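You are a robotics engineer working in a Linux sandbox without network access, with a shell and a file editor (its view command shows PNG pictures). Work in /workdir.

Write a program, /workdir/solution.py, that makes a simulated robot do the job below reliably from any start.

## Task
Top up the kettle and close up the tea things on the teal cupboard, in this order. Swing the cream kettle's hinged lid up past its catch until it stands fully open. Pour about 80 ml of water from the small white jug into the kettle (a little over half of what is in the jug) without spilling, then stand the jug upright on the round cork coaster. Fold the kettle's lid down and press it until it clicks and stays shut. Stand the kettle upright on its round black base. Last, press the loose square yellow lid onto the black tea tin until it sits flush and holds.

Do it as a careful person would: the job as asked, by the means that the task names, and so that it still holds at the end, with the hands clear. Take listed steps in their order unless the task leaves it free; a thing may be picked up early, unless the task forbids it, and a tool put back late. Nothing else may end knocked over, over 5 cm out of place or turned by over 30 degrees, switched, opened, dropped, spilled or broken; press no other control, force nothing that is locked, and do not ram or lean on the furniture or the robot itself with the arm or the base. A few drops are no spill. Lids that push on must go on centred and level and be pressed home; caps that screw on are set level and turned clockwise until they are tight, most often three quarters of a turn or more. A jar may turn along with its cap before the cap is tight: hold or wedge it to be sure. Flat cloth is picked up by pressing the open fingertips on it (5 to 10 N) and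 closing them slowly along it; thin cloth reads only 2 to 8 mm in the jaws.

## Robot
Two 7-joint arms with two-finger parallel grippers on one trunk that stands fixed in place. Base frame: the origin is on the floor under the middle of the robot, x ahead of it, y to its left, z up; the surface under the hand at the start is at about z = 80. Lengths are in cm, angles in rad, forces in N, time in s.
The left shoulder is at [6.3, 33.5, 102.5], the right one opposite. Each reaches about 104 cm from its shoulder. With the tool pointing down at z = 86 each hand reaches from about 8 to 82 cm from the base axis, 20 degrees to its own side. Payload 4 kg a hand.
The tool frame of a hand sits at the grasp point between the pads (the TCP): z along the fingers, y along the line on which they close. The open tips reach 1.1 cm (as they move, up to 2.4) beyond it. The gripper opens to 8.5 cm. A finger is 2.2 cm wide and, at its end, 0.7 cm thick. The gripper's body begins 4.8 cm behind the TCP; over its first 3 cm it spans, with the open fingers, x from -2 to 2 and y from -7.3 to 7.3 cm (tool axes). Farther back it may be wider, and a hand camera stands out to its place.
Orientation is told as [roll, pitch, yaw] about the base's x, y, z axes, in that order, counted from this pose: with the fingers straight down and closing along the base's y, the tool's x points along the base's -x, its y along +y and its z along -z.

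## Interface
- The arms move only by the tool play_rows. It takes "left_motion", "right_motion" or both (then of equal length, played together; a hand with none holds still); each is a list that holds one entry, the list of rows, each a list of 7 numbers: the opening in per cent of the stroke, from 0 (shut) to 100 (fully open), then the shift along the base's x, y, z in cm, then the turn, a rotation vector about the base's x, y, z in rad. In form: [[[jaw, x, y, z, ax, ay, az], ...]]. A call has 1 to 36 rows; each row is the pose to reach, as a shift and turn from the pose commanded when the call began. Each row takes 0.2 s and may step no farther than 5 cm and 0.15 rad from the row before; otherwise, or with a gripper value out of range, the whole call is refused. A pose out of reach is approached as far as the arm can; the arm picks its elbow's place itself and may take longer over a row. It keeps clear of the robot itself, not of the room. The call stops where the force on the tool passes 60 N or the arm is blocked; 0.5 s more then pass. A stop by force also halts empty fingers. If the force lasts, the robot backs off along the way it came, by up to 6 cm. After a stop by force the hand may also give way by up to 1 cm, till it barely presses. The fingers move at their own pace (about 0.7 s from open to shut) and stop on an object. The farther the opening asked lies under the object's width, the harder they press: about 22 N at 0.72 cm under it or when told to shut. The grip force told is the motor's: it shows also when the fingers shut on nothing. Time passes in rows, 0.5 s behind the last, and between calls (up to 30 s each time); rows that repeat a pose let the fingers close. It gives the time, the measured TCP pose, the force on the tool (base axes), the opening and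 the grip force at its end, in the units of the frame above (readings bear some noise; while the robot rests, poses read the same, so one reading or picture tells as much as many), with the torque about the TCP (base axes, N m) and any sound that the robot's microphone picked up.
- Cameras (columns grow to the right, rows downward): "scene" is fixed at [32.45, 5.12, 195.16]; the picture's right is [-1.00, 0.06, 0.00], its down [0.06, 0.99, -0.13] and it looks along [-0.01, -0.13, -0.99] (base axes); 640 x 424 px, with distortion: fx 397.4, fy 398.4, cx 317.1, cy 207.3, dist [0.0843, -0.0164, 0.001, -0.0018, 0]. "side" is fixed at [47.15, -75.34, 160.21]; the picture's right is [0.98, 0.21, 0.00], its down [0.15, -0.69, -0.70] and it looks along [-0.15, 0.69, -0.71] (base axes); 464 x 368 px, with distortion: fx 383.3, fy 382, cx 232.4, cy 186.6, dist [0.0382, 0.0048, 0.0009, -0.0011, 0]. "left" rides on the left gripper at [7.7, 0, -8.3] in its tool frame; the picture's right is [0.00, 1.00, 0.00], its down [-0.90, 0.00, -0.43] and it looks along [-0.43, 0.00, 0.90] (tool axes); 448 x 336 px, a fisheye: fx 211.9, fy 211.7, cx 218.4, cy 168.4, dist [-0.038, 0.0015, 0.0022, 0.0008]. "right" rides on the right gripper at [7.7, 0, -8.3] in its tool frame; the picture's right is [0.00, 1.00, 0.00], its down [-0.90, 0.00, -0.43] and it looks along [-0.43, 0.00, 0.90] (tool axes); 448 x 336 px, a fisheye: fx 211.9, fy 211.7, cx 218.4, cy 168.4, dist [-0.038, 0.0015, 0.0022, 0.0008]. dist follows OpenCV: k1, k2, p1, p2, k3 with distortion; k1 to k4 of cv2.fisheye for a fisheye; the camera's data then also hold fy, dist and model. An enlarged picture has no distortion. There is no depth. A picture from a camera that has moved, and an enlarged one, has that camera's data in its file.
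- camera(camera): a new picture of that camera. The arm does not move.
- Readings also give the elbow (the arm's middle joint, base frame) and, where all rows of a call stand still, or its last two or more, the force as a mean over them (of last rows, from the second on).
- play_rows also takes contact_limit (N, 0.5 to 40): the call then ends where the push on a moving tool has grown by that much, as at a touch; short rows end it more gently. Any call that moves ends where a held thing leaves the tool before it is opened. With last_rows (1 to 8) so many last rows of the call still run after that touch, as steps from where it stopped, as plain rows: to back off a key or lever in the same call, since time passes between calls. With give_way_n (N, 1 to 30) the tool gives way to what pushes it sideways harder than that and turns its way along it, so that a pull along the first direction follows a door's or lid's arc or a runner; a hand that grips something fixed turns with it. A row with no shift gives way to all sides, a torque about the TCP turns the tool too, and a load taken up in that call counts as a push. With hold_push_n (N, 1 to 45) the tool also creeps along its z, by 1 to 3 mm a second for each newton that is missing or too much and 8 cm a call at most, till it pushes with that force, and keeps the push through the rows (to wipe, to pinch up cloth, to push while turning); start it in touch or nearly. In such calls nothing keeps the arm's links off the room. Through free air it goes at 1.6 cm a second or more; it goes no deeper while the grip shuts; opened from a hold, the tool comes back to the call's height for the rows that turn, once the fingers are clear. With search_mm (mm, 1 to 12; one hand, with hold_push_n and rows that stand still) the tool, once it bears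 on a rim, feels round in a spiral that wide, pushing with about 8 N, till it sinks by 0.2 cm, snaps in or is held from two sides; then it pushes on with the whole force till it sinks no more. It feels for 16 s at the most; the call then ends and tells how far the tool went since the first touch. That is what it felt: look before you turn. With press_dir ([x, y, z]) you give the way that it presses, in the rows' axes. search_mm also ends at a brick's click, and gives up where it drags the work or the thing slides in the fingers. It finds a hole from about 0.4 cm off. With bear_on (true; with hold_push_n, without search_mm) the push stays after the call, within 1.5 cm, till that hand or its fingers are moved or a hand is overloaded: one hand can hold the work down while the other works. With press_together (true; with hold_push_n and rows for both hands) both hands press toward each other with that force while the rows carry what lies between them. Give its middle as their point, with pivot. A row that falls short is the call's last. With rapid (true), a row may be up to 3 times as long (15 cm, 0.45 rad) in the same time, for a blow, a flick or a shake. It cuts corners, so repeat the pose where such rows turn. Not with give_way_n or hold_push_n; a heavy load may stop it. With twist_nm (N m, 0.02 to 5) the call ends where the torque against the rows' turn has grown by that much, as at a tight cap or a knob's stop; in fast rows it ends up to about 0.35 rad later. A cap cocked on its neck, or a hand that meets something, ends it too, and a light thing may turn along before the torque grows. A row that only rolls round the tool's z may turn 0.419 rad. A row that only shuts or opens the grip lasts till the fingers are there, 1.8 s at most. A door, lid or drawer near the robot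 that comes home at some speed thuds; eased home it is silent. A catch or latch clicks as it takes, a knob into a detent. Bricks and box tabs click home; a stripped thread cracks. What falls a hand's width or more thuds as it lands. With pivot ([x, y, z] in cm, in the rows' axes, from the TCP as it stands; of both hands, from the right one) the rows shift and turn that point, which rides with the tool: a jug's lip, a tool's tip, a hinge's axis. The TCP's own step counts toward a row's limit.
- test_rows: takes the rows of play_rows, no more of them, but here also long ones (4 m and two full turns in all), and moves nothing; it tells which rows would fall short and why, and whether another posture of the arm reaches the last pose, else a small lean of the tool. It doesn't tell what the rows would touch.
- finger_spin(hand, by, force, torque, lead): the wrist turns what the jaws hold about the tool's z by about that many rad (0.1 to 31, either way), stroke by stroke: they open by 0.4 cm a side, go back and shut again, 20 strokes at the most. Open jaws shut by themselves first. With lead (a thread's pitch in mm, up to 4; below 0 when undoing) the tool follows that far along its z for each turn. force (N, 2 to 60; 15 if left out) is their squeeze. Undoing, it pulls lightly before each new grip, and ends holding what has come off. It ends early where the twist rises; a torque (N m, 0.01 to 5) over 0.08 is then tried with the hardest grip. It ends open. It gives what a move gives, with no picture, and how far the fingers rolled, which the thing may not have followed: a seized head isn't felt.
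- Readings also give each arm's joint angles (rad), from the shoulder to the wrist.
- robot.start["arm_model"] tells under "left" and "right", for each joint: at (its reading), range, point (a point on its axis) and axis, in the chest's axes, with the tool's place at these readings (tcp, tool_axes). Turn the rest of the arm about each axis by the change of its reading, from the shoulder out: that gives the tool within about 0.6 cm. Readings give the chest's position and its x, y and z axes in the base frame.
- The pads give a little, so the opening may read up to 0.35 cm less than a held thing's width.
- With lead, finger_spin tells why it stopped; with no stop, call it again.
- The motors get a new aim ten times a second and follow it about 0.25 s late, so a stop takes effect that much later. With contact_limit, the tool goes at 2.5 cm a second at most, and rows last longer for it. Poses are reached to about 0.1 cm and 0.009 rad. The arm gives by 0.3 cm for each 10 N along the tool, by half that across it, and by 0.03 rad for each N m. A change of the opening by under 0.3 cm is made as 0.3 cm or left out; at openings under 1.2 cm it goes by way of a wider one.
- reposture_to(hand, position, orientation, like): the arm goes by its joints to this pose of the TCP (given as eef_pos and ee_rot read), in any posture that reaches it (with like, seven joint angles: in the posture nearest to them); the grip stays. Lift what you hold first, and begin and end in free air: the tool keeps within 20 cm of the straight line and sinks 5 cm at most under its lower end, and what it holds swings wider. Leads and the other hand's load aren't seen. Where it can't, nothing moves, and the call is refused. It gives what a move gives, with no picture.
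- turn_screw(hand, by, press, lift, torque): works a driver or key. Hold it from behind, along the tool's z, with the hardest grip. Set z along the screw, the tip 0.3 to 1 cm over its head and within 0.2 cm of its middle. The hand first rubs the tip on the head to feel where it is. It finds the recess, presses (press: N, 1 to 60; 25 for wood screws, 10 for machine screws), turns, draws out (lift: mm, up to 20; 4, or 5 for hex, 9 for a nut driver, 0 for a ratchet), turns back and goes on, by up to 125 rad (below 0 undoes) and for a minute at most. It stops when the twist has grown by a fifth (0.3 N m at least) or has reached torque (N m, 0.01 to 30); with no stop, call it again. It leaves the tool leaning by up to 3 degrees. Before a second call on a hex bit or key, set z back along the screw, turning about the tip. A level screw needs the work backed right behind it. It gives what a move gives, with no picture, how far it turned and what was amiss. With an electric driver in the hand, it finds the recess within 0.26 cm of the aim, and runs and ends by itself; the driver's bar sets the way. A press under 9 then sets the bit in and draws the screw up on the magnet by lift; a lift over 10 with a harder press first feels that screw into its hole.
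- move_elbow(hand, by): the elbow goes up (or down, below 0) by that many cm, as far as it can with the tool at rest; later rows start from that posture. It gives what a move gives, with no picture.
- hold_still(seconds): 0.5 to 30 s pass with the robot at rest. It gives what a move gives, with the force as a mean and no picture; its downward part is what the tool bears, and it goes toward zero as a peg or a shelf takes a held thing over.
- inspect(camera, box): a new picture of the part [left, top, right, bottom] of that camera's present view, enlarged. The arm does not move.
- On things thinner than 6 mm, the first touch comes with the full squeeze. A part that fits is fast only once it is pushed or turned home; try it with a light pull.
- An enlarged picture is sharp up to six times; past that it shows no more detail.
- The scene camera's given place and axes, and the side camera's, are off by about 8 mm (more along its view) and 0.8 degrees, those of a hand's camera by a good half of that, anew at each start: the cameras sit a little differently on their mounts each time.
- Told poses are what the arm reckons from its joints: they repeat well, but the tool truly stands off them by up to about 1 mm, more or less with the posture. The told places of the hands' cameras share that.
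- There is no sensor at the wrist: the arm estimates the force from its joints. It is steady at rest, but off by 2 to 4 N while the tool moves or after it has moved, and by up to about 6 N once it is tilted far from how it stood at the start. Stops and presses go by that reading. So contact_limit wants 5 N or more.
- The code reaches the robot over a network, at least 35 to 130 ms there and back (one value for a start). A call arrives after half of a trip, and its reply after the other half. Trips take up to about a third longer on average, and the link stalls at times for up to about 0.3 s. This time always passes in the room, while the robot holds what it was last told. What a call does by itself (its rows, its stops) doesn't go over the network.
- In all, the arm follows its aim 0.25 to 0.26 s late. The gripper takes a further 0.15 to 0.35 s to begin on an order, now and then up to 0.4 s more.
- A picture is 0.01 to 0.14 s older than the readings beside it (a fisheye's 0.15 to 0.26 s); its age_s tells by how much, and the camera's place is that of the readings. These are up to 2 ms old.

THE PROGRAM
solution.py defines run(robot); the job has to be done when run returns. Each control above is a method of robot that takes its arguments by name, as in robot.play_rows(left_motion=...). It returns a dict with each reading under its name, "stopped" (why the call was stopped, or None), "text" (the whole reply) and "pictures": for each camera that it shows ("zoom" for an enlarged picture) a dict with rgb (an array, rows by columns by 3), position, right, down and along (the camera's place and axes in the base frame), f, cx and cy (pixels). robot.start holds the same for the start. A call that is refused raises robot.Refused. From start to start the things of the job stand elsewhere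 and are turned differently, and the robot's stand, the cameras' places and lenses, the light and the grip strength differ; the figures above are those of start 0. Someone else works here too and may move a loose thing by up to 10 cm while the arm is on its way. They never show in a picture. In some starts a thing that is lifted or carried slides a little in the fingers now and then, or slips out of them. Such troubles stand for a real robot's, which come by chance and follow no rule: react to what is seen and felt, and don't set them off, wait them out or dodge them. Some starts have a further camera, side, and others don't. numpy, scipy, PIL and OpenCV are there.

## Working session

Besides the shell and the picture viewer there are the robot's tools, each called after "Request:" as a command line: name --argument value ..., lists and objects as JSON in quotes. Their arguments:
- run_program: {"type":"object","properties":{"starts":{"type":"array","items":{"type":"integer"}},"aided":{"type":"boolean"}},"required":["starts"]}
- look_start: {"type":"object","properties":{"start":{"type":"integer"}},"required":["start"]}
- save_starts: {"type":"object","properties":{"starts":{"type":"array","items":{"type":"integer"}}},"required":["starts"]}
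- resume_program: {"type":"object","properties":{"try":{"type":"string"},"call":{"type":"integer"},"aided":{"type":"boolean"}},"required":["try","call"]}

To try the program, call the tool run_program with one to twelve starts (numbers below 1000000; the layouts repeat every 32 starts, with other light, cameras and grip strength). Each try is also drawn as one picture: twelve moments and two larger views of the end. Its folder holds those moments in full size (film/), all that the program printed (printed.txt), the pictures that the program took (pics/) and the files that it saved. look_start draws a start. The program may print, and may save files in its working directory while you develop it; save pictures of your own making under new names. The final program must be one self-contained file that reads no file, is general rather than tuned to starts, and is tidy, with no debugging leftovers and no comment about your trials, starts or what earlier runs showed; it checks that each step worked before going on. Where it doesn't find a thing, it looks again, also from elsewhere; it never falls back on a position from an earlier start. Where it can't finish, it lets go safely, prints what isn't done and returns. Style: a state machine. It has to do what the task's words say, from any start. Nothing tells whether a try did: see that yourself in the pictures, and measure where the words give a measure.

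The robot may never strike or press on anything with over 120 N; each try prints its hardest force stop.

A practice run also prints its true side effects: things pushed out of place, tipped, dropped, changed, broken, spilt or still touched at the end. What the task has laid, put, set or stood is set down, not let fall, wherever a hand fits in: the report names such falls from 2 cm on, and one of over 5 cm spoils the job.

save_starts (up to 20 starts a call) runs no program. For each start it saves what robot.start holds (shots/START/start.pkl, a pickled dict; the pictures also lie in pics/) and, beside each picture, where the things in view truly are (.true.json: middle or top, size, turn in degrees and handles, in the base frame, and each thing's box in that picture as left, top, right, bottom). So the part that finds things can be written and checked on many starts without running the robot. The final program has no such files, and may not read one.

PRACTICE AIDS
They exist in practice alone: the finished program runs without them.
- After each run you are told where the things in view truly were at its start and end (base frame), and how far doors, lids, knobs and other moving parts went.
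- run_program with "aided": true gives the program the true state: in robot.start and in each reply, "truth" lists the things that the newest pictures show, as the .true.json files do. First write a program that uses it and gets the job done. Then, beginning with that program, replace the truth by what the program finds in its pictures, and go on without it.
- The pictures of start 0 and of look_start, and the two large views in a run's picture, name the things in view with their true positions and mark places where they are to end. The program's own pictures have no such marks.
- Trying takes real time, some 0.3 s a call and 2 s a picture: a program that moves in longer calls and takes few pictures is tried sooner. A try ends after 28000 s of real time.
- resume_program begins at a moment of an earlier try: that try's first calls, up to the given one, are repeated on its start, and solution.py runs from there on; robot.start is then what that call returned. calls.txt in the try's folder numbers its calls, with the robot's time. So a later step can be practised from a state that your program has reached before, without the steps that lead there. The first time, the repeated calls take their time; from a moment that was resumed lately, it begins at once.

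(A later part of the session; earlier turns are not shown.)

```bash
cd /workdir; ls -la . src dev; cat src/a_geometry.py src/b_planner.py
```

```text
.:
total 60
drwxr-xr-x  9 agent agent 4096 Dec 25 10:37 .
drwxr-xr-x 22 root  root  4096 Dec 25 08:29 ..
drwxr-xr-x  3 agent agent 4096 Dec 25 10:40 dev
-rw-r--r--  1 agent agent  633 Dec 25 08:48 grid.py
-rw-r--r--  1 agent agent   38 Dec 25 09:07 last.sh
-rw-r--r--  1 agent agent  449 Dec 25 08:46 mont.py
drwxr-xr-x  2 agent agent 4096 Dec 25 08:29 pics
drwxr-xr-x 26 agent agent 4096 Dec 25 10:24 runs
drwxr-xr-x 34 agent agent 4096 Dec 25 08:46 shots
-rw-r--r--  1 agent agent 1444 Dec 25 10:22 solution.py
drwxr-xr-x  2 agent agent 4096 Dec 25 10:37 src
drwxr-xr-x  3 agent agent 4096 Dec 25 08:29 start0
-rw-r--r--  1 agent agent  298 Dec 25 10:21 t.py
-rw-r--r--  1 agent agent  938 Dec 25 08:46 tab.py
drwxr-xr-x  2 agent agent 4096 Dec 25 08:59 v

dev:
total 44
drwxr-xr-x 3 agent agent 4096 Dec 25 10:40 .
drwxr-xr-x 9 agent agent 4096 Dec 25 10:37 ..
drwxr-xr-x 2 agent agent 4096 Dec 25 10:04 __pycache__
-rw-r--r-- 1 agent agent 2262 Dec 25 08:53 cal.py
-rw-r--r-- 1 agent agent 2783 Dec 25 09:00 fit.py
-rw-r--r-- 1 agent agent 1353 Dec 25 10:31 ikfit.py
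-rw-r--r-- 1 agent agent 6461 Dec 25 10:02 lib.py
-rw-r--r-- 1 agent agent 1499 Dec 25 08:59 meas.py
-rw-r--r-- 1 agent agent 3254 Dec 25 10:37 plan_test.py
-rw-r--r-- 1 agent agent  716 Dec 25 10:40 plan_test2.py

src:
total 36
drwxr-xr-x 2 agent agent  4096 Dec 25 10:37 .
drwxr-xr-x 9 agent agent  4096 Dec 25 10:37 ..
-rw-r--r-- 1 agent agent  3435 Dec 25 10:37 a_geometry.py
-rw-r--r-- 1 agent agent 13401 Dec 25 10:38 b_planner.py
-rw-r--r-- 1 agent agent  5002 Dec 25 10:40 c_options.py
"""Top up the kettle and close up the tea things.

Lengths are in cm and angles in rad. A pose is a 4 x 4 matrix in the robot's base frame. A thing's own
frame stands in the middle of its foot, with z up and x toward its handle.
"""
from collections import Counter, namedtuple
from itertools import islice, product

import cv2
import numpy as np
from scipy.ndimage import gaussian_filter1d, map_coordinates
from scipy.optimize import least_squares
from scipy.spatial.transform import Rotation

TABLE = 80.0
SIDES = {"left": 1, "right": -1}
OTHER = {"left": "right", "right": "left"}
FINGERS_DOWN = np.diag([-1.0, 1.0, -1.0])


class Trouble(Exception):
    """A step did not work out."""


# ----------------------------------------------------------------------------- geometry

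def rigid(rotation, position):
    pose = np.eye(4)
    pose[:3, :3], pose[:3, 3] = rotation, position
    return pose


def shift(x=0.0, y=0.0, z=0.0):
    return rigid(np.eye(3), (x, y, z))


def turn(x=0.0, y=0.0, z=0.0, about=(0.0, 0.0, 0.0)):
    """The turn by the rotation vector (x, y, z) about a point."""
    rotation = Rotation.from_rotvec([x, y, z]).as_matrix()
    return rigid(rotation, np.asarray(about) - rotation @ about)


def standing(x, y, yaw=0.0, z=TABLE):
    return shift(x, y, z) @ turn(z=yaw)


def inverse(pose):
    return np.linalg.inv(pose)


def apply(pose, points):
    return np.asarray(points, float) @ np.swapaxes(pose[..., :3, :3], -1, -2) + (
        pose[..., None, :3, 3] if pose.ndim > 2 else pose[:3, 3])


def unit(vectors):
    return vectors / (np.linalg.norm(vectors, axis=-1, keepdims=True) + 1e-12)


def circle(count):
    return np.arange(count) * 2 * np.pi / count


def yaw_of(pose):
    return np.arctan2(pose[1, 0], pose[0, 0])


def tilt_of(pose):
    return np.arccos(np.clip(abs(pose[2, 2]), 0, 1))


def rotation_between(first, second):
    return Rotation.from_matrix(second[..., :3, :3] @ np.swapaxes(first[..., :3, :3], -1, -2)).as_rotvec()


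def apart(first, second):
    """Distance and angle between two poses."""
    return (np.linalg.norm(first[..., :3, 3] - second[..., :3, 3], axis=-1),
            np.linalg.norm(rotation_between(first, second), axis=-1))


def tool_at(point, camera_side, lean=(0.0, 0.0), beyond=0.0):
    """The tool with its camera toward an azimuth, its wrist tipped along x and y, and point beyond its TCP."""
    upright = turn(z=camera_side + np.pi) @ rigid(FINGERS_DOWN, 0)
    return shift(*point) @ turn(-lean[1], lean[0]) @ upright @ shift(z=-beyond)


def steps_along(poses, length, angle, eased=False):
    """The poses after the first on the way through all of them, at most a length and an angle apart."""
    poses = np.asarray(poses)
    turns = rotation_between(poses[:-1], poses[1:])
    moves = np.diff(poses[:, :3, 3], axis=0)
    spans = np.maximum(np.linalg.norm(moves, axis=1) / length, np.linalg.norm(turns, axis=1) / angle) + 1e-9
    pace = np.ones(max(1, int(np.ceil(spans.sum()))))
    if eased:
        pace = np.r_[0.3, 0.7, pace[2:], 0.7, 0.3]
    where = np.interp(np.cumsum(pace) / pace.sum() * spans.sum(), np.r_[0, np.cumsum(spans)], np.arange(len(poses)))
    index = np.minimum(where.astype(int), len(spans) - 1)
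    part = (where - index)[:, None]
    steps = poses[index]
    steps[:, :3, :3] = Rotation.from_rotvec(turns[index] * part).as_matrix() @ steps[:, :3, :3]
    steps[:, :3, 3] += moves[index] * part
    return steps


# ----------------------------------------------------------------------------- shapes

# What stands in the way, as upright cylinders in the thing's frame: x, y, radius, bottom, top.
KETTLE_BODY = [(0, 0, 7.9, 0, 6), (0, 0, 7.4, 6, 12), (0, 0, 6.8, 12, 17), (0, 0, 6.2, 17, 19.9),
               (-6.4, 0, 1.8, 15.5, 19.8), (7.3, 0, 1.3, 16.8, 20.3), (9.7, 0, 1.4, 16.5, 19.4),
               (12.1, 0, 1.6, 4, 19), (9.5, 0, 1.6, 3, 6), (4.5, -8.9, 1.8, 0, 3.2)]
SHUT_LID = [(0, 0, 4.0, 19.9, 21.1), (-1.35, 0, 1.3, 21, 22.8)]
OPEN_LID = [(5.3, y, 1.3, 19.9, 30.3) for y in (-4.6, -2.3, 0, 2.3, 4.6)] + [(7.0, 0, 1.3, 26.2, 28.8)]
CYLINDERS = {
    "jug": [(0, 0, 3.8, 0, 6), (0, 0, 3.2, 6, 10), (-3.0, 0, 1.0, 8.5, 10), (4.6, 0, 1.0, 2.5, 9.4),
            (6.6, 0, 1.0, 3.5, 9)],
    "tin": [(x, y, 2.6, 0, 11.4) for x in (-1.6, 1.6) for y in (-1.6, 1.6)],
    "lid": [(0, 0, 5.3, 0, 1.9)],
    "coaster": [(0, 0, 5.0, 0, 0.6)],
    "base": [(0, 0, 9.0, 0, 2.3)],
    "timer": [(0, 0, 3.6, 0, 5.5)],
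    "spoon": [(0, 0, 7.0, 0, 1.5)],
    "plug": [(0, 0, 4.5, -6, 4.5)],
}

# What is carried, as spheres in the thing's frame: x, y, z, radius.
SPHERES = {
    "jug": [(0, 0, 3.8, 3.8), (0, 0, 6.7, 3.2), (-3.2, 0, 9.4, 0.8), (6.0, 0, 7.6, 1.6), (6.0, 0, 4.8, 1.4)]
    + [(r * np.cos(a), r * np.sin(a), z, 0.8) for a in circle(6) for r, z in ((2.3, 9.3), (2.0, 0.8))],
    "lid": [(x, y, 0.9, 0.9) for x in (-3.2, 0, 3.2) for y in (-3.2, 0, 3.2)],
    "kettle": [(0, 0, 7.5, 7.4), (0, 0, 14.5, 6.7), (-6.6, 0, 18.4, 1.6), (11.9, 0, 17, 1.8), (12.1, 0, 12, 1.6),
               (11.5, 0, 6, 1.8), (4.6, -9.1, 2.2, 1.4)]
    + [(r * np.cos(a), r * np.sin(a), z, 1.8) for a in circle(10) for r, z in ((6.0, 1.8), (4.4, 18.5))],
}
FINGER_SPHERES = 4


def hand_spheres(gap):
    """The hand as spheres in the tool frame, the fingers first."""
    tip, knuckle = 2.4 - 1.3 * (gap / 8.5) ** 2, 6.0 + 1.3 * gap / 8.5
    paired = [(0, gap / 2 + 0.3, tip - 1.1, 1.1), (0, gap / 2 + 0.9, tip - 3.6, 1.4),
              (0, knuckle - 1.9, -5.2, 1.7), (0, knuckle - 1.9, -8.4, 1.9), (0, 1.8, -6.9, 2.1),
              (-3.9, 1.2, -9.5, 1.6), (-3.9, 1.2, -11.0, 1.6), (6.3, 3.0, -15.1, 1.9)]
    middle = [(8.0, 0, -9.8, 2.0), (5.3, 0, -11.8, 2.2), (6.3, 0, -15.1, 1.9), (0, 0, -11.8, 3.8), (0, 0, -15.2, 3.9),
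              (0, 0, -19.0, 4.2), (0, 0, -23.0, 4.8), (0, 0, -27.0, 5.0), (0, 0, -31.0, 5.6)]
    return np.array([(x, side * y, z, r) for x, y, z, r in paired for side in (-1, 1)] + middle)


class World:
    """Where the things stand, and how much room they leave."""

    ROBOT = [(6, 33, 6.5, 0, 108), (6, -33, 6.5, 0, 108), (-3, 0, 6, 0, 200)]

    def __init__(self):
        self.poses = {}
        self.wall = 62.0
        self.kettle_open = False

    def cylinders(self, name):
        if name == "kettle":
            return KETTLE_BODY + (OPEN_LID if self.kettle_open else SHUT_LID)
        return CYLINDERS[name]

    def room(self, centres, radii, exempt=None, on_table=None):
        """The free distance round each sphere. exempt maps a thing to the spheres that may touch it."""
        room = np.minimum(self.wall - centres[..., 0], centres[..., 2] - TABLE + (0 if on_table is None else 9 * on_table))
        for x, y, radius, _, top in self.ROBOT:
            side = np.hypot(centres[..., 0] - x, centres[..., 1] - y) - radius
            room = np.minimum(room, np.maximum(side, centres[..., 2] - top))
        for name, pose in self.poses.items():
            parts = np.array(self.cylinders(name))
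            middles = apply(pose, parts[:, :3] * (1, 1, 0))
            extent = (np.hypot(parts[:, 0], parts[:, 1]) + parts[:, 2]).max()
            near = centres[..., 2] - radii < pose[2, 3] + parts[:, 4].max() + 5
            near &= np.hypot(centres[..., 0] - pose[0, 3], centres[..., 1] - pose[1, 3]) - radii < extent + 5
            if exempt and name in exempt:
                near &= ~exempt[name]
            offsets = centres[near][:, None] - middles
            side = np.hypot(offsets[..., 0], offsets[..., 1]) - parts[:, 2]
            ends = np.maximum(offsets[..., 2] - parts[:, 4], parts[:, 3] - offsets[..., 2])
            distance = np.where((side > 0) & (ends > 0), np.hypot(side, ends), np.maximum(side, ends))
            room[near] = np.minimum(room[near], distance.min(axis=1))
        return room - radii


# ----------------------------------------------------------------------------- planning

class Arm:
    """One arm's kinematics, for many postures at once."""

    def __init__(self, model, chest):
        self.rest = np.array(model["at"])
        self.limits = np.array(model["range"])
        self.points = np.array(model["point"]) + chest
        self.axes = unit(np.array(model["axis"]))
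        self.tool = rigid(np.array(model["tool_axes"]).T, np.array(model["tcp"]) + chest)
        self.shoulder = self.points[1]
        self.twists = np.zeros((7, 4, 4))
        self.twists[:, :3, :3] = np.cross(np.eye(3), self.axes[:, None])
        self.twists[:, :3, 3] = np.cross(self.points, self.axes)

    def chain(self, joints):
        """The tool's pose, and a point on each joint with its axis."""
        change = (joints - self.rest)[..., None, None]
        links = np.eye(4) + np.sin(change) * self.twists + (1 - np.cos(change)) * (self.twists @ self.twists)
        for index in range(1, 7):
            links[:, index] = links[:, index - 1] @ links[:, index]
        points = np.einsum("njab,jb->nja", links[..., :3, :3], self.points) + links[..., :3, 3]
        return links[:, 6] @ self.tool, points, np.einsum("njab,jb->nja", links[..., :3, :3], self.axes)

    def follow(self, start, paths):
        """The postures along tool paths of equal length, with the least joint motion as the robot does it."""
        joints, postures, places = np.tile(start, (len(paths), 1)), [], []
        for goal in np.swapaxes(paths, 0, 1):
            for _ in range(2):
                tool, points, axes = self.chain(joints)
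                twist = 0.5 * np.cross(tool[:, :3, :3], goal[:, :3, :3], axis=1).sum(axis=2)
                error = np.concatenate([(goal[:, :3, 3] - tool[:, :3, 3]) / 100, twist], axis=1)
                jacobian = np.concatenate([np.cross(axes, tool[:, None, :3, 3] - points) / 100, axes], axis=2)
                square = np.swapaxes(jacobian, 1, 2) @ jacobian + 1e-5 * np.eye(6)
                joints = joints + np.clip((jacobian @ np.linalg.solve(square, error[..., None]))[..., 0], -0.6, 0.6)
            postures.append(joints)
            places.append(points[:, (1, 3, 5)])
        return np.stack(postures, axis=1), np.stack(places, axis=1)

    @staticmethod
    def link_centres(places):
        """Points along the upper arm and the forearm, from the places of shoulder, elbow and wrist."""
        weights = [(0.6, 0.4, 0), (0.3, 0.7, 0), (0, 1, 0), (0, 0.75, 0.25), (0, 0.5, 0.5), (0, 0.25, 0.75)]
        return np.einsum("kj,...ja->...ka", np.array(weights), places)


Load = namedtuple("Load", "name in_tool")
Option = namedtuple("Option", "poses cost detail", defaults=(0.0, None))
Route = namedtuple("Route", "hand way poses detail joints cost")


class Planner:
    """Picks, from ways of doing a step, those that the arm can reach and follow without touching anything."""

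    def __init__(self, world, arms):
        self.world, self.arms = world, arms
        self.joints = {hand: arm.rest for hand, arm in arms.items()}
        self.random = np.random.default_rng(0)

    def body(self, hand):
        """Spheres that cover an arm as it stands."""
        tool, points, _ = self.arms[hand].chain(self.joints[hand][None])
        spheres = hand_spheres(8.5)
        links = Arm.link_centres(points[0, (1, 3, 5), :])
        return np.vstack([apply(tool[0], spheres[:, :3]), links]), np.r_[spheres[:, 3], np.full(len(links), 6.0)]

    def hand_room(self, poses, gap, load=None, touch=(), ignore=(), seated=False):
        """The free distance round the hand and its load at each pose. Fingers and load may meet things in touch."""
        spheres = hand_spheres(gap)
        count = len(spheres)
        if load:
            carried = np.array(SPHERES[load.name])
            spheres = np.vstack([spheres, np.c_[apply(load.in_tool, carried[:, :3]), carried[:, 3]]])
        index = np.arange(len(spheres))
        working = (index < FINGER_SPHERES) | (index >= count)
        exempt = {name: working for name in touch}
        exempt.update({name: index >= 0 for name in list(ignore) + ([load.name] if load else [])})
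        return self.world.room(apply(poses, spheres[:, :3]), spheres[:, 3], exempt, working if seated else None).min(axis=-1)

    def detour(self, hand, start, goal, style, level):
        """Poses to pass between start and goal. With level, the tool turns only about the vertical."""
        if style == 0:
            return [goal]
        draw = self.random.uniform
        low = max(start[2, 3], goal[2, 3])
        height = draw(low, max(low + 3, 118.0 if style > 3 else 108.0))
        middle = turn(*rotation_between(start, goal) / 2) @ start
        middle[:3, 3] = *(start[:2, 3] + goal[:2, 3]) / 2, height
        if style > 2:
            middle[:2, 3] = np.minimum(middle[:2, 3] + draw((-14, -12), (4, 12)), (self.world.wall - 14, 60))
        if style % 2 == 0 and level:
            middle[:3, :3] = turn(z=draw(-np.pi, np.pi))[:3, :3] @ middle[:3, :3]
        elif style % 2 == 0:
            home = unit(self.arms[hand].shoulder[:2] - middle[:2, 3])
            middle = tool_at(middle[:3, 3], draw(-np.pi, np.pi), draw(0, 0.6) * home + draw(-0.35, 0.35, 2))
        rise, fall = ([shift(z=draw(0.5, 1.0) * (height - end[2, 3])) @ end] if end[2, 3] < height - 4 else []
                      for end in (start, goal))
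        return rise + [middle] + fall + [goal]

    def routes(self, hand, options, gap, load=None, touch=(), ignore=(), joints=None, tight=0.5, keep=20, tries=10):
        """The options that can be done, cheapest first, each with the way from the present posture to its start."""
        arm = self.arms[hand]
        joints = self.joints[hand] if joints is None else joints
        start = arm.chain(joints[None])[0][0]
        ranked = []
        for option in options:
            poses = np.array(option.poses)
            reach = np.linalg.norm(poses[:, :3, 3] - 31 * poses[:, :3, 2] - arm.shoulder, axis=1)
            if reach.min() > 26.5 and reach.max() < 72.5:
                steps = steps_along(np.concatenate([poses[:1], poses]), 2.0, 0.1)
                room = self.hand_room(steps, gap, load, touch, ignore, seated=True).min()
                if room > tight:
                    strain = max(0, reach.max() - 66) / 6 + max(0, 32 - reach.min()) / 6
                    ranked.append((option.cost + strain + max(0, 2.5 - room), option, steps))
        ranked.sort(key=lambda entry: entry[0])

        candidates = []
        for cost, option, steps in ranked[:keep]:
            ends = self.hand_room(np.array([start, option.poses[0]]), gap, load, ignore=ignore)
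            needed = min(1.8, ends.min() - 0.15)
            for style in range(tries):
                way = self.detour(hand, start, option.poses[0], style, level=load is not None)
                travel = steps_along([start] + way, 3.0, 0.12)
                room = self.hand_room(travel, gap, load, ignore=ignore)
                if room.min() > needed:
                    crowding = 0.05 * np.maximum(0, 3.5 - room).sum()
                    candidates.append((cost + crowding + 0.015 * len(travel), option, way, np.concatenate([travel, steps])))
        if not candidates:
            return []

        length = max(len(path) for *_, path in candidates)
        paths = np.array([path[np.minimum(np.arange(length), len(path) - 1)] for *_, path in candidates])
        postures, places = arm.follow(joints, paths)
        slack = np.minimum(postures - arm.limits[:, 0], arm.limits[:, 1] - postures)
        first_slack = np.minimum(joints - arm.limits[:, 0], arm.limits[:, 1] - joints)
        slack = np.where(slack > first_slack - 0.02, np.maximum(slack, 0.15), slack).min(axis=(1, 2))
        jumps = np.abs(np.diff(postures, axis=1, prepend=np.tile(joints, (len(paths), 1, 1)))).max(axis=2)
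        links = Arm.link_centres(places)
        link_room = self.world.room(links[:, :, 1:], 5.5, {name: np.True_ for name in ignore}).min(axis=(1, 2))
        centres, radii = self.body(OTHER[hand])
        own = np.concatenate([links, apply(paths, [(0, 0, -z) for z in (2, 10, 20, 31)])], axis=2)[:, ::2]
        squares = (own ** 2).sum(axis=-1)[..., None] + (centres ** 2).sum(axis=-1) - 2 * own @ centres.T
        arm_room = (np.sqrt(np.maximum(squares, 0)) - radii - 8).min(axis=(1, 2, 3))

        best = {}
        for index, (cost, option, way, _) in enumerate(candidates):
            if slack[index] > 0.1 and jumps[index].max() < 0.45 and link_room[index] > 1 and arm_room[index] > 0:
                cost += (0.08 * jumps[index].sum() + 4 * max(0, 0.4 - slack[index])
                         + 5 * max(0, jumps[index].max() - 0.22) + 0.5 * max(0, abs(postures[index, -1, 2]) - 0.6))
                if id(option) not in best or cost < best[id(option)].cost:
                    best[id(option)] = Route(hand, way, option.poses, option.detail, postures[index, -1], cost)
        return sorted(best.values(), key=lambda route: route.cost)
```

```bash
cd /workdir; cat src/c_options.py; cat dev/plan_test.py dev/plan_test2.py; cat dev/lib.py; cat tab.py
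```

```text
# ----------------------------------------------------------------------------- ways of doing each step

HINGE, KNOB, LID_SWING = (6.05, 0, 19.9), (-1.35, 0, 22.25), np.radians(82)
KETTLE_TOE, KETTLE_HANG, KETTLE_LIFT = (-7.3, 0, 0), np.radians(30), 3.5
JUG_LIP, POUR_END = (-3.95, 0, 10), np.radians(88)
COASTER_TOP, BASE_FLOOR, TIN_SEAT = 0.6, 1.7, 10.0
STAND_OFF = 9.0


def backed(pose, distance=STAND_OFF):
    return pose @ shift(z=-distance)


def knob_pose(swing, camera_side, leans, sideways):
    """The tool on the knob of the lid at that angle, in the kettle's frame."""
    part = swing / LID_SWING
    lean = (leans[0] + part * (leans[1] - leans[0]), sideways * (0.35 + 0.65 * part))
    return tool_at(apply(turn(y=swing, about=HINGE), KNOB), camera_side, lean, beyond=1.55 + 0.3 * abs(sideways))


def swing_options(kettle, opening):
    """Take the knob, swing the lid along its arc and draw back."""
    angles = np.linspace(0, LID_SWING, 13)[::1 if opening else -1]
    for side, first, last, sideways in product((0, np.pi), (-0.25, 0, 0.25), (0, 0.25, 0.5), (0, -0.3, 0.3, -0.55, 0.55)):
        arc = [kettle @ knob_pose(angle, side, (first, last), sideways) for angle in angles]
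        yield Option([backed(arc[0], 5)] + arc + [backed(arc[-1], 5)], 2 * abs(first) + last + 4 * abs(sideways), arc[0])


def press_options(point):
    """Press down on a point with the tips of the shut fingers."""
    for side, (size, toward) in product(circle(12), [(0, 0)] + list(product((0.15, 0.3), circle(6)))):
        touch = tool_at(point, side, size * np.array([np.cos(toward), np.sin(toward)]), beyond=2.4)
        yield Option([shift(z=3) @ touch, touch], 5 * size)


def carry_options(hold, stands, lift):
    """Lower a held thing onto one of the stands and draw the hand back. hold is the tool in the thing's frame."""
    for stand in stands:
        yield Option([shift(z=lift) @ stand @ hold, stand @ hold], 0.0, stand)


def take_options(stands, holds, lift):
    """Reach for a thing by one of the holds and lift it."""
    for (stand, extra), (hold, cost) in product(stands, holds):
        pose = stand @ hold
        yield Option([backed(pose), pose, shift(z=lift) @ pose], cost + extra, (stand, hold))


# From above round the neck, to move the upright jug.
JUG_TOP_HOLDS = [(tool_at((0, 0, 8.8), side, (lean, 0)), 4 * abs(lean))
                 for side in (0, np.pi) for lean in (0, -0.2, 0.2)]
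# From the side with one finger through the handle: the jug cannot swivel between the pads as it pours.
JUG_SIDE_HOLDS = [(tool_at((0, 0, 6.15), -side * np.pi / 2, (0, side * lean)), cost)
                  for side in (-1, 1) for lean, cost in ((1.0, 0), (1.15, 0.2), (0.88, 0.8))]
KETTLE_HOLDS = [(tool_at((8.3, 0, 18.7), side, (lean, 0)), 2 * abs(lean - 0.25))
                for side in (0, np.pi) for lean in (0.25, 0.5, 0.75, 0, -0.15)]
LID_HOLDS = [(tool_at((0, 0, 1.45 + 1.1 * abs(lean)), side, lean * np.array([np.cos(side), np.sin(side)])), 3 * abs(lean))
             for side in circle(4) for lean in (0, -0.2, 0.2, -0.4, 0.4)]


def pouring_jug(mouth, tilt, height):
    """The jug at that tilt, its lip over the kettle's mouth, which is a pose with x toward the jug."""
    back = np.interp(tilt, (0, 0.45, 0.8, 1.1), (5.0, 3.5, 2.5, 2.0))
    rise = max(height, np.interp(tilt, (0, 0.45, 0.8, 1.1), (12.5, 10.0, 6.5, 4.5)))
    return mouth @ shift(back, 0, rise) @ turn(y=-tilt) @ shift(*-np.array(JUG_LIP))


def pour_options(kettle, hold):
    for side, off, height in product(circle(24), (0.5, 1.5), (4.5, 6.0, 7.5)):
        mouth = kettle @ shift(-off, 0, 19.7) @ turn(z=side)
        tilts = np.linspace(0, POUR_END, 9)
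        poses = [pouring_jug(mouth, tilt, height) @ hold for tilt in np.r_[tilts, tilts[-2::-1]]]
        yield Option(poses, 0.6 * (height - 4.5) + 0.5 * off, (mouth, height))


def rocking(kettle, hold, drag=0.0, swing=0.0):
    """The tool while it rocks the kettle over its toe to the angle at which it hangs, dragging and swinging it."""
    return [kettle @ turn(z=swing * max(0, 1.2 * part - 0.2), about=KETTLE_TOE) @ shift(drag * part)
            @ turn(y=-part * KETTLE_HANG, about=KETTLE_TOE) @ hold for part in np.linspace(0, 1, 7)]


def kettle_take_options(kettle):
    for (hold, cost), drag, swing in product(KETTLE_HOLDS, (0, 5, 10), (0, -0.5, 0.5, -1.0, 1.0)):
        rock = rocking(kettle, hold, drag, swing)
        poses = [backed(rock[0], 6)] + rock + [shift(z=KETTLE_LIFT) @ rock[-1]]
        yield Option(poses, cost + 0.2 * drag + 2 * abs(swing), (kettle, hold))


def kettle_put_options(hold, stands):
    for stand in stands:
        rock = rocking(stand, hold, drag=0.6)[::-1]
        yield Option([shift(z=TABLE + KETTLE_LIFT - stand[2, 3]) @ rock[0]] + rock, 0.0, stand)


def park_options(hand):
    side = SIDES[hand]
    for camera, y, z in product((0, 0.8 * side, 1.6 * side, -0.8 * side), (40, 46), (118, 122)):
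        yield Option([tool_at((36, side * y, z), camera, (-0.15, 0))], abs(camera))


import sys,time,pickle; sys.path.insert(0,'/workdir')
exec(''.join(open(f'/workdir/src/{n}.py').read() for n in('a_geometry','b_planner','c_options')))
from tab import truth
def setup(i):
    s=pickle.load(open(f'/workdir/shots/{i}/start.pkl','rb')); T=truth(i); w=World()
    off={6:(0,0),7:(5,0),9:(5,-5),12:(15,0),13:(0,0),20:(0,5),29:(5,0)}.get(i) or (T['lid']['centre'][0]-46,T['lid']['centre'][1]-27)
    def P(n,o=0,k='centre'):
        y=np.radians(T[n]['yaw']); return standing(*T[n][k][:2],y)@shift(-o)
    w.poses=dict(kettle=P('kettle',2.8),jug=P('milk jug',1.8),coaster=P('coaster'),base=P('electric kettle base',0,'top'),tin=P('tea tin'),lid=standing(46+off[0],27+off[1]),timer=standing(57+off[0],38+off[1]),spoon=standing(35+off[0],37+off[1]),plug=standing(68.3+off[0],-46+off[1],0,98))
    w.wall=68.1+off[0]
    return w,Planner(w,{h:Arm(s['arm_model'][h],np.array(s['chest position'])) for h in SIDES})
def both(pl,opts,*a,**k):
    opts=list(opts); return sorted([r for h in SIDES for r in pl.routes(h,opts,*a,**k)],key=lambda r:r.cost)
def fmt(r): return '--' if not r else '%s%.1f(%d)'%(r[0].hand[0],r[0].cost,len(r))
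if __name__=='__main__':
  for i in map(int,sys.argv[1:]) if len(sys.argv)>1 else range(32):
    t=time.time(); w,pl=setup(i); out=[]
    for h in SIDES:
        r=pl.routes(h,park_options(h),8.5)
        if r: pl.joints[h]=r[0].joints
        else: out.append('nopark')
    K=w.poses['kettle']
    out.append('open '+fmt(both(pl,swing_options(K,True),4.5,touch=['kettle'],tight=.3))); w.kettle_open=True
    picks=both(pl,take_options([(w.poses['jug'],0)],JUG_SIDE_HOLDS,3),8.5,touch=['jug'],tight=.3); out.append('pick '+fmt(picks)); ok=None
    for p in picks:
        hold=p.detail[1]; L=Load('jug',inverse(hold))
        pour=pl.routes(p.hand,pour_options(K,hold),7.1,L,joints=p.joints)
        if not pour: continue
        C=w.poses['coaster']; put=pl.routes(p.hand,carry_options(hold,[C@shift(z=.6)@turn(z=a) for a in circle(24)],4),8.5,L,touch=['coaster'],joints=pour[0].joints)
        if put: ok='pour %s h%.1f put %s'%(fmt(pour),pour[0].detail[1],fmt(put)); break
    out.append(ok or 'NO-DIRECT')
    out.append('close '+fmt(both(pl,swing_options(K,False),4.5,touch=['kettle'],ignore=['jug'],tight=.3))); w.kettle_open=False; w.poses['jug']=w.poses['coaster']
    picks=both(pl,kettle_take_options(K),5,touch=['kettle'],tight=.2); out.append('ktake '+fmt(picks)); ok=None
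    for p in picks:
        hold=p.detail[1]; B=w.poses['base']
        put=pl.routes(p.hand,kettle_put_options(hold,[B@shift(z=1.7)@turn(z=a) for a in circle(24)]),5,Load('kettle',inverse(hold)),touch=['base'],joints=p.joints)
        if put: ok='put '+fmt(put); break
    out.append(ok or 'NO-KPUT'); w.poses['kettle']=w.poses['base']
    picks=both(pl,take_options([(w.poses['lid'],0)],LID_HOLDS,3),8.5,touch=['lid']); out.append('ltake '+fmt(picks)); ok=None
    for p in picks:
        hold=p.detail[1]; B=w.poses['tin']
        put=pl.routes(p.hand,carry_options(hold,[B@shift(z=10)@turn(z=a) for a in circle(4)],4),8.5,Load('lid',inverse(hold)),touch=['tin'],joints=p.joints,tight=.2)
        if put: ok='put '+fmt(put); break
    out.append(ok or 'NO-LPUT')
    print(i,' | '.join(out),'%.0fs'%(time.time()-t),flush=True)
from plan_test import *
for i in map(int,sys.argv[1:]) if len(sys.argv)>1 else range(32):
    t=time.time(); w,pl=setup(i); out=[]
    for h in SIDES: pl.joints[h]=pl.routes(h,park_options(h),8.5)[0].joints
    K=w.poses['kettle']; w.kettle_open=True
    for h in SIDES:
        for k,(hold,c) in enumerate(JUG_SIDE_HOLDS):
            r=pl.routes(h,pour_options(K,hold),7.1,None,ignore=['jug'])
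            L=Load('jug',inverse(hold)); r=[x for x in r if pl.hand_room(np.array(x.poses),7.1,L).min()>.5]
            out.append('%.1f'%r[0].cost if r else ' - ')
            if k%3==2: out.append('|')
    print('%2d'%i,np.round(K[:2,3]),'%4.0f'%np.degrees(yaw_of(K)),' '.join(out),'%.0fs'%(time.time()-t),flush=True)
import numpy as np, time, pickle, cv2, os
from scipy.spatial.transform import Rotation as Rot
np.set_printoptions(precision=3,suppress=True,linewidth=200)
R0=np.diag([-1.,1.,-1.])
def rv(v): return Rot.from_rotvec(np.asarray(v,float)).as_matrix()
def logr(R): return Rot.from_matrix(R).as_rotvec()
def Rz(a): return rv([0,0,a])
def Ry(a): return rv([0,a,0])
def Rx(a): return rv([a,0,0])
def A(*a): return np.array(a,float)
def unit(v): return np.asarray(v,float)/np.linalg.norm(v)
D=np.deg2rad
CAM_P=A(7.7,0,-8.3)
class Cam:
    def __init__(s,p):
        s.p=np.array(p['position'],float); s.R=np.array([p['right'],p['down'],p['along']],float).T
        u,_,vt=np.linalg.svd(s.R); s.R=u@vt
        s.f=np.array([p['f'],p.get('fy',p['f'])]); s.c=np.array([p['cx'],p['cy']]); s.dist=p.get('dist'); s.model=p.get('model'); s.rgb=p.get('rgb')
    def proj(s,X):
        q=(np.asarray(X,float)-s.p)@s.R
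        if s.model=='fisheye':
            r=np.hypot(q[...,0],q[...,1])+1e-12; t=np.arctan2(r,q[...,2]); k=s.dist; t2=t*t
            n=q[...,:2]*(t*(1+t2*(k[0]+t2*(k[1]+t2*(k[2]+t2*k[3]))))/r)[...,None]
        else:
            n=q[...,:2]/q[...,2:]
            if s.dist is not None:
                k=s.dist; x,y=n[...,0],n[...,1]; r2=x*x+y*y; g=1+r2*(k[0]+r2*(k[1]+r2*k[4]))
                n=np.stack([x*g+2*k[2]*x*y+k[3]*(r2+2*x*x),y*g+k[2]*(r2+2*y*y)+2*k[3]*x*y],-1)
        return n*s.f+s.c
    def ray(s,uv):
        n=(np.asarray(uv,float)-s.c)/s.f
        if s.model=='fisheye':
            d=np.linalg.norm(n,axis=-1)+1e-12; t=d.copy(); k=s.dist
            for _ in range(10):
                t2=t*t; t=d/(1+t2*(k[0]+t2*(k[1]+t2*(k[2]+t2*k[3]))))
            q=np.concatenate([n*(np.sin(t)/d)[...,None],np.cos(t)[...,None]],-1)
        else:
            if s.dist is not None:
                n=cv2.undistortPoints(n.reshape(-1,1,2),np.eye(3),np.array(s.dist)).reshape(n.shape)
            q=np.concatenate([n,np.ones(n.shape[:-1]+(1,))],-1); q/=np.linalg.norm(q,axis=-1,keepdims=True)
        return q@s.R.T
    def hit(s,uv,z):
        d=s.ray(uv); return s.p+d*((z-s.p[2])/d[...,2])[...,None]
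class Bot:
    def __init__(s,robot):
        s.r=robot; s.last=dict(robot.start); s.truth={}; s.take(robot.start); s.n=0
        s.cmd={h:s.pose(h) for h in('left','right')}; s.jaw={h:min(100,s.last[h+'_finger_gap']/0.085) for h in s.cmd}
        s.lens={}; s.log=[]
        for h in s.cmd:
            if h in robot.start.get('pictures',{}): s.lens[h]=robot.start['pictures'][h]
    def take(s,r):
        s.last.update(r)
        for t in r.get('truth') or []: s.truth[t['name']]=t
        return r
    def pose(s,h): return np.array(s.last[h+'_eef_pos']),Rot.from_euler('xyz',s.last[h+'_ee_rot']).as_matrix()@R0
    def path(s,h,way,speed=20,wspeed=0.7,jaw=None,settle=0,say=False,**kw):
        if jaw is not None: s.jaw[h]=jaw
        P=[]; p,R=s.cmd[h]
        for p1,R1 in way:
            p1=np.array(p1,float); w=logr(R1@R.T)
            n=max(1,int(np.ceil(max(np.linalg.norm(p1-p)/min(4.9,speed*.2),np.linalg.norm(w)/min(.147,wspeed*.2))-1e-6)))
            P+=[(p+(p1-p)*k/n,rv(w*k/n)@R) for k in range(1,n+1)]; p,R=p1,R1
        P+=[P[-1]]*settle
        while P:
            p0,Rr=s.cmd[h]; n=min(len(P),36)
            for k in range(n):
                if np.linalg.norm(logr(P[k][1]@Rr.T))>3.0: n=k; break
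            rows=[[float(s.jaw[h]),*map(float,p-p0),*map(float,logr(R@Rr.T))] for p,R in P[:n]]
            r=s.take(s.r.play_rows(**{h+'_motion':[rows]},**kw))
            s.cmd[h]=P[n-1]; P=P[n:]
            extra=[l for l in r['text'].split('\n') if not l.startswith(('left_','right_','chest','time_s')) and 'joints allow' not in l and 'so far' not in l]
            if extra: print('   note:',extra)
            if r['stopped'] or np.linalg.norm(s.pose(h)[0]-s.cmd[h][0])>1.0 or 'hold_push_n' in kw or 'give_way_n' in kw:
                print('   stop',r['stopped'],'at',s.pose(h)[0],'aim',s.cmd[h][0]); s.cmd[h]=s.pose(h); break
        if say: s.say(h)
        return r
    def go(s,h,p=None,R=None,**kw):
        return s.path(h,[(s.cmd[h][0] if p is None else p,s.cmd[h][1] if R is None else R)],**kw)
    def by(s,h,d,**kw): return s.go(h,s.cmd[h][0]+np.array(d,float),**kw)
    def grip(s,h,jaw,**kw): return s.go(h,jaw=jaw,**kw)
    def repost(s,h,p,R,like=None):
        kw={} if like is None else {'like':[float(a) for a in like]}
        r=s.take(s.r.reposture_to(hand=h,position=[float(a) for a in p],orientation=[float(a) for a in Rot.from_matrix(R@R0).as_euler('xyz')],**kw)); s.cmd[h]=(np.array(p,float),R); return r
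    def hold(s,t=0.5): return s.take(s.r.hold_still(seconds=t))
    def say(s,h,tag=''):
        L=s.last; print(tag,h,'t',L['time_s'],'p',L[h+'_eef_pos'],'r',L[h+'_ee_rot'],'F',L[h+'_wrist_force'],'M',L[h+'_moment'],'gap',L[h+'_finger_gap'],'gf',L[h+'_gripper_force'],'q',L[h+'_joint angles'],flush=True)
    def keep(s,name,pic,tag):
        s.log.append(dict(cam=name,pic=pic,tag=tag,pose={h:s.pose(h) for h in s.cmd},gap={h:s.last[h+'_finger_gap'] for h in s.cmd},truth=dict(s.truth)))
        if tag: pickle.dump(s.log[-1],open(f'pic{len(s.log)-1:03d}_{tag}.pkl','wb'))
    def cam(s,name,tag=''):
        p=s.take(s.r.camera(camera=name))['pictures'][name]; s.keep(name,p,tag); s.lens[name]=p; return Cam(p)
    def insp(s,name,box,tag=''):
        p=s.take(s.r.inspect(camera=name,box=[int(round(b)) for b in box]))['pictures']['zoom']; s.keep(name,p,tag); return Cam(p)
    def now(s,name):
        if name not in s.lens: s.cam(name)
        c=Cam(s.lens[name])
        if name in s.cmd:
            p,R=s.pose(name); a=unit([-.43,0,.9]); c.p=p+R@CAM_P; c.R=R@np.array([[0,1,0],np.cross(a,[0,1,0]),a]).T
        return c
    def zoom(s,name,X,rad,tag=''):
        c=s.now(name); X=np.array(X,float); d=unit(X-c.p); u=unit(np.cross(d,c.R[:,1])); v=np.cross(d,u)
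        a=np.linspace(0,2*np.pi,16)[:,None]; uv=c.proj(X+rad*(np.cos(a)*u+np.sin(a)*v)); H,W=c.rgb.shape[:2]
        lo=np.clip(uv.min(0),0,[W-8,H-8]); hi=np.clip(uv.max(0),lo+8,[W,H])
        return s.insp(name,[*lo,*hi],tag)
def view(X,R,dist,off=0.0):
    """TCP position that puts X at dist in front of the hand camera, off rad from its axis away from the fingers"""
    t=0.445-off; a=A(-np.sin(t),0,np.cos(t)); return np.array(X,float)-R@(CAM_P+a*dist)
def down(yaw=0,lean=0,az=0):
    """tool turned by yaw, its wrist leaning by lean toward azimuth az"""
    return rv(lean*A(-np.sin(az),np.cos(az),0))@Rz(yaw)@R0
import json,pickle,glob,sys
import numpy as np
def truth(i):
    T={}
    for c in ['scene','side','left','right']:
        try:
            for t in json.load(open(f'shots/{i}/pics/000_{c}.true.json'))['things']: T[t['name']]=t
        except Exception as e: pass
    return T
if __name__=='__main__':
  names=set()
  for i in range(32):
    T=truth(i); names|=set(T)
    s=pickle.load(open(f'shots/{i}/start.pkl','rb'))
    def f(n,k='centre'):
        if n not in T: return '   --   --   --'
        t=T[n]; return '%5.1f %5.1f %4.0f'%(t[k][0],t[k][1],t.get('yaw',0))
    print('%2d'%i,'K',f('kettle'),'| J',f('milk jug'),'| C',f('coaster'),'| B',f('electric kettle base','top'),'| T',f('tea tin'),'| L',f('lid'),'| hands',np.round(s['left_eef_pos'][:2]),np.round(s['right_eef_pos'][:2]),np.round(s['left_ee_rot'],1),np.round(s['right_ee_rot'],1), T['kettle']['size'],T['milk jug']['size'],T['kettle']['foot_top_z'][0])
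  print(names)
```

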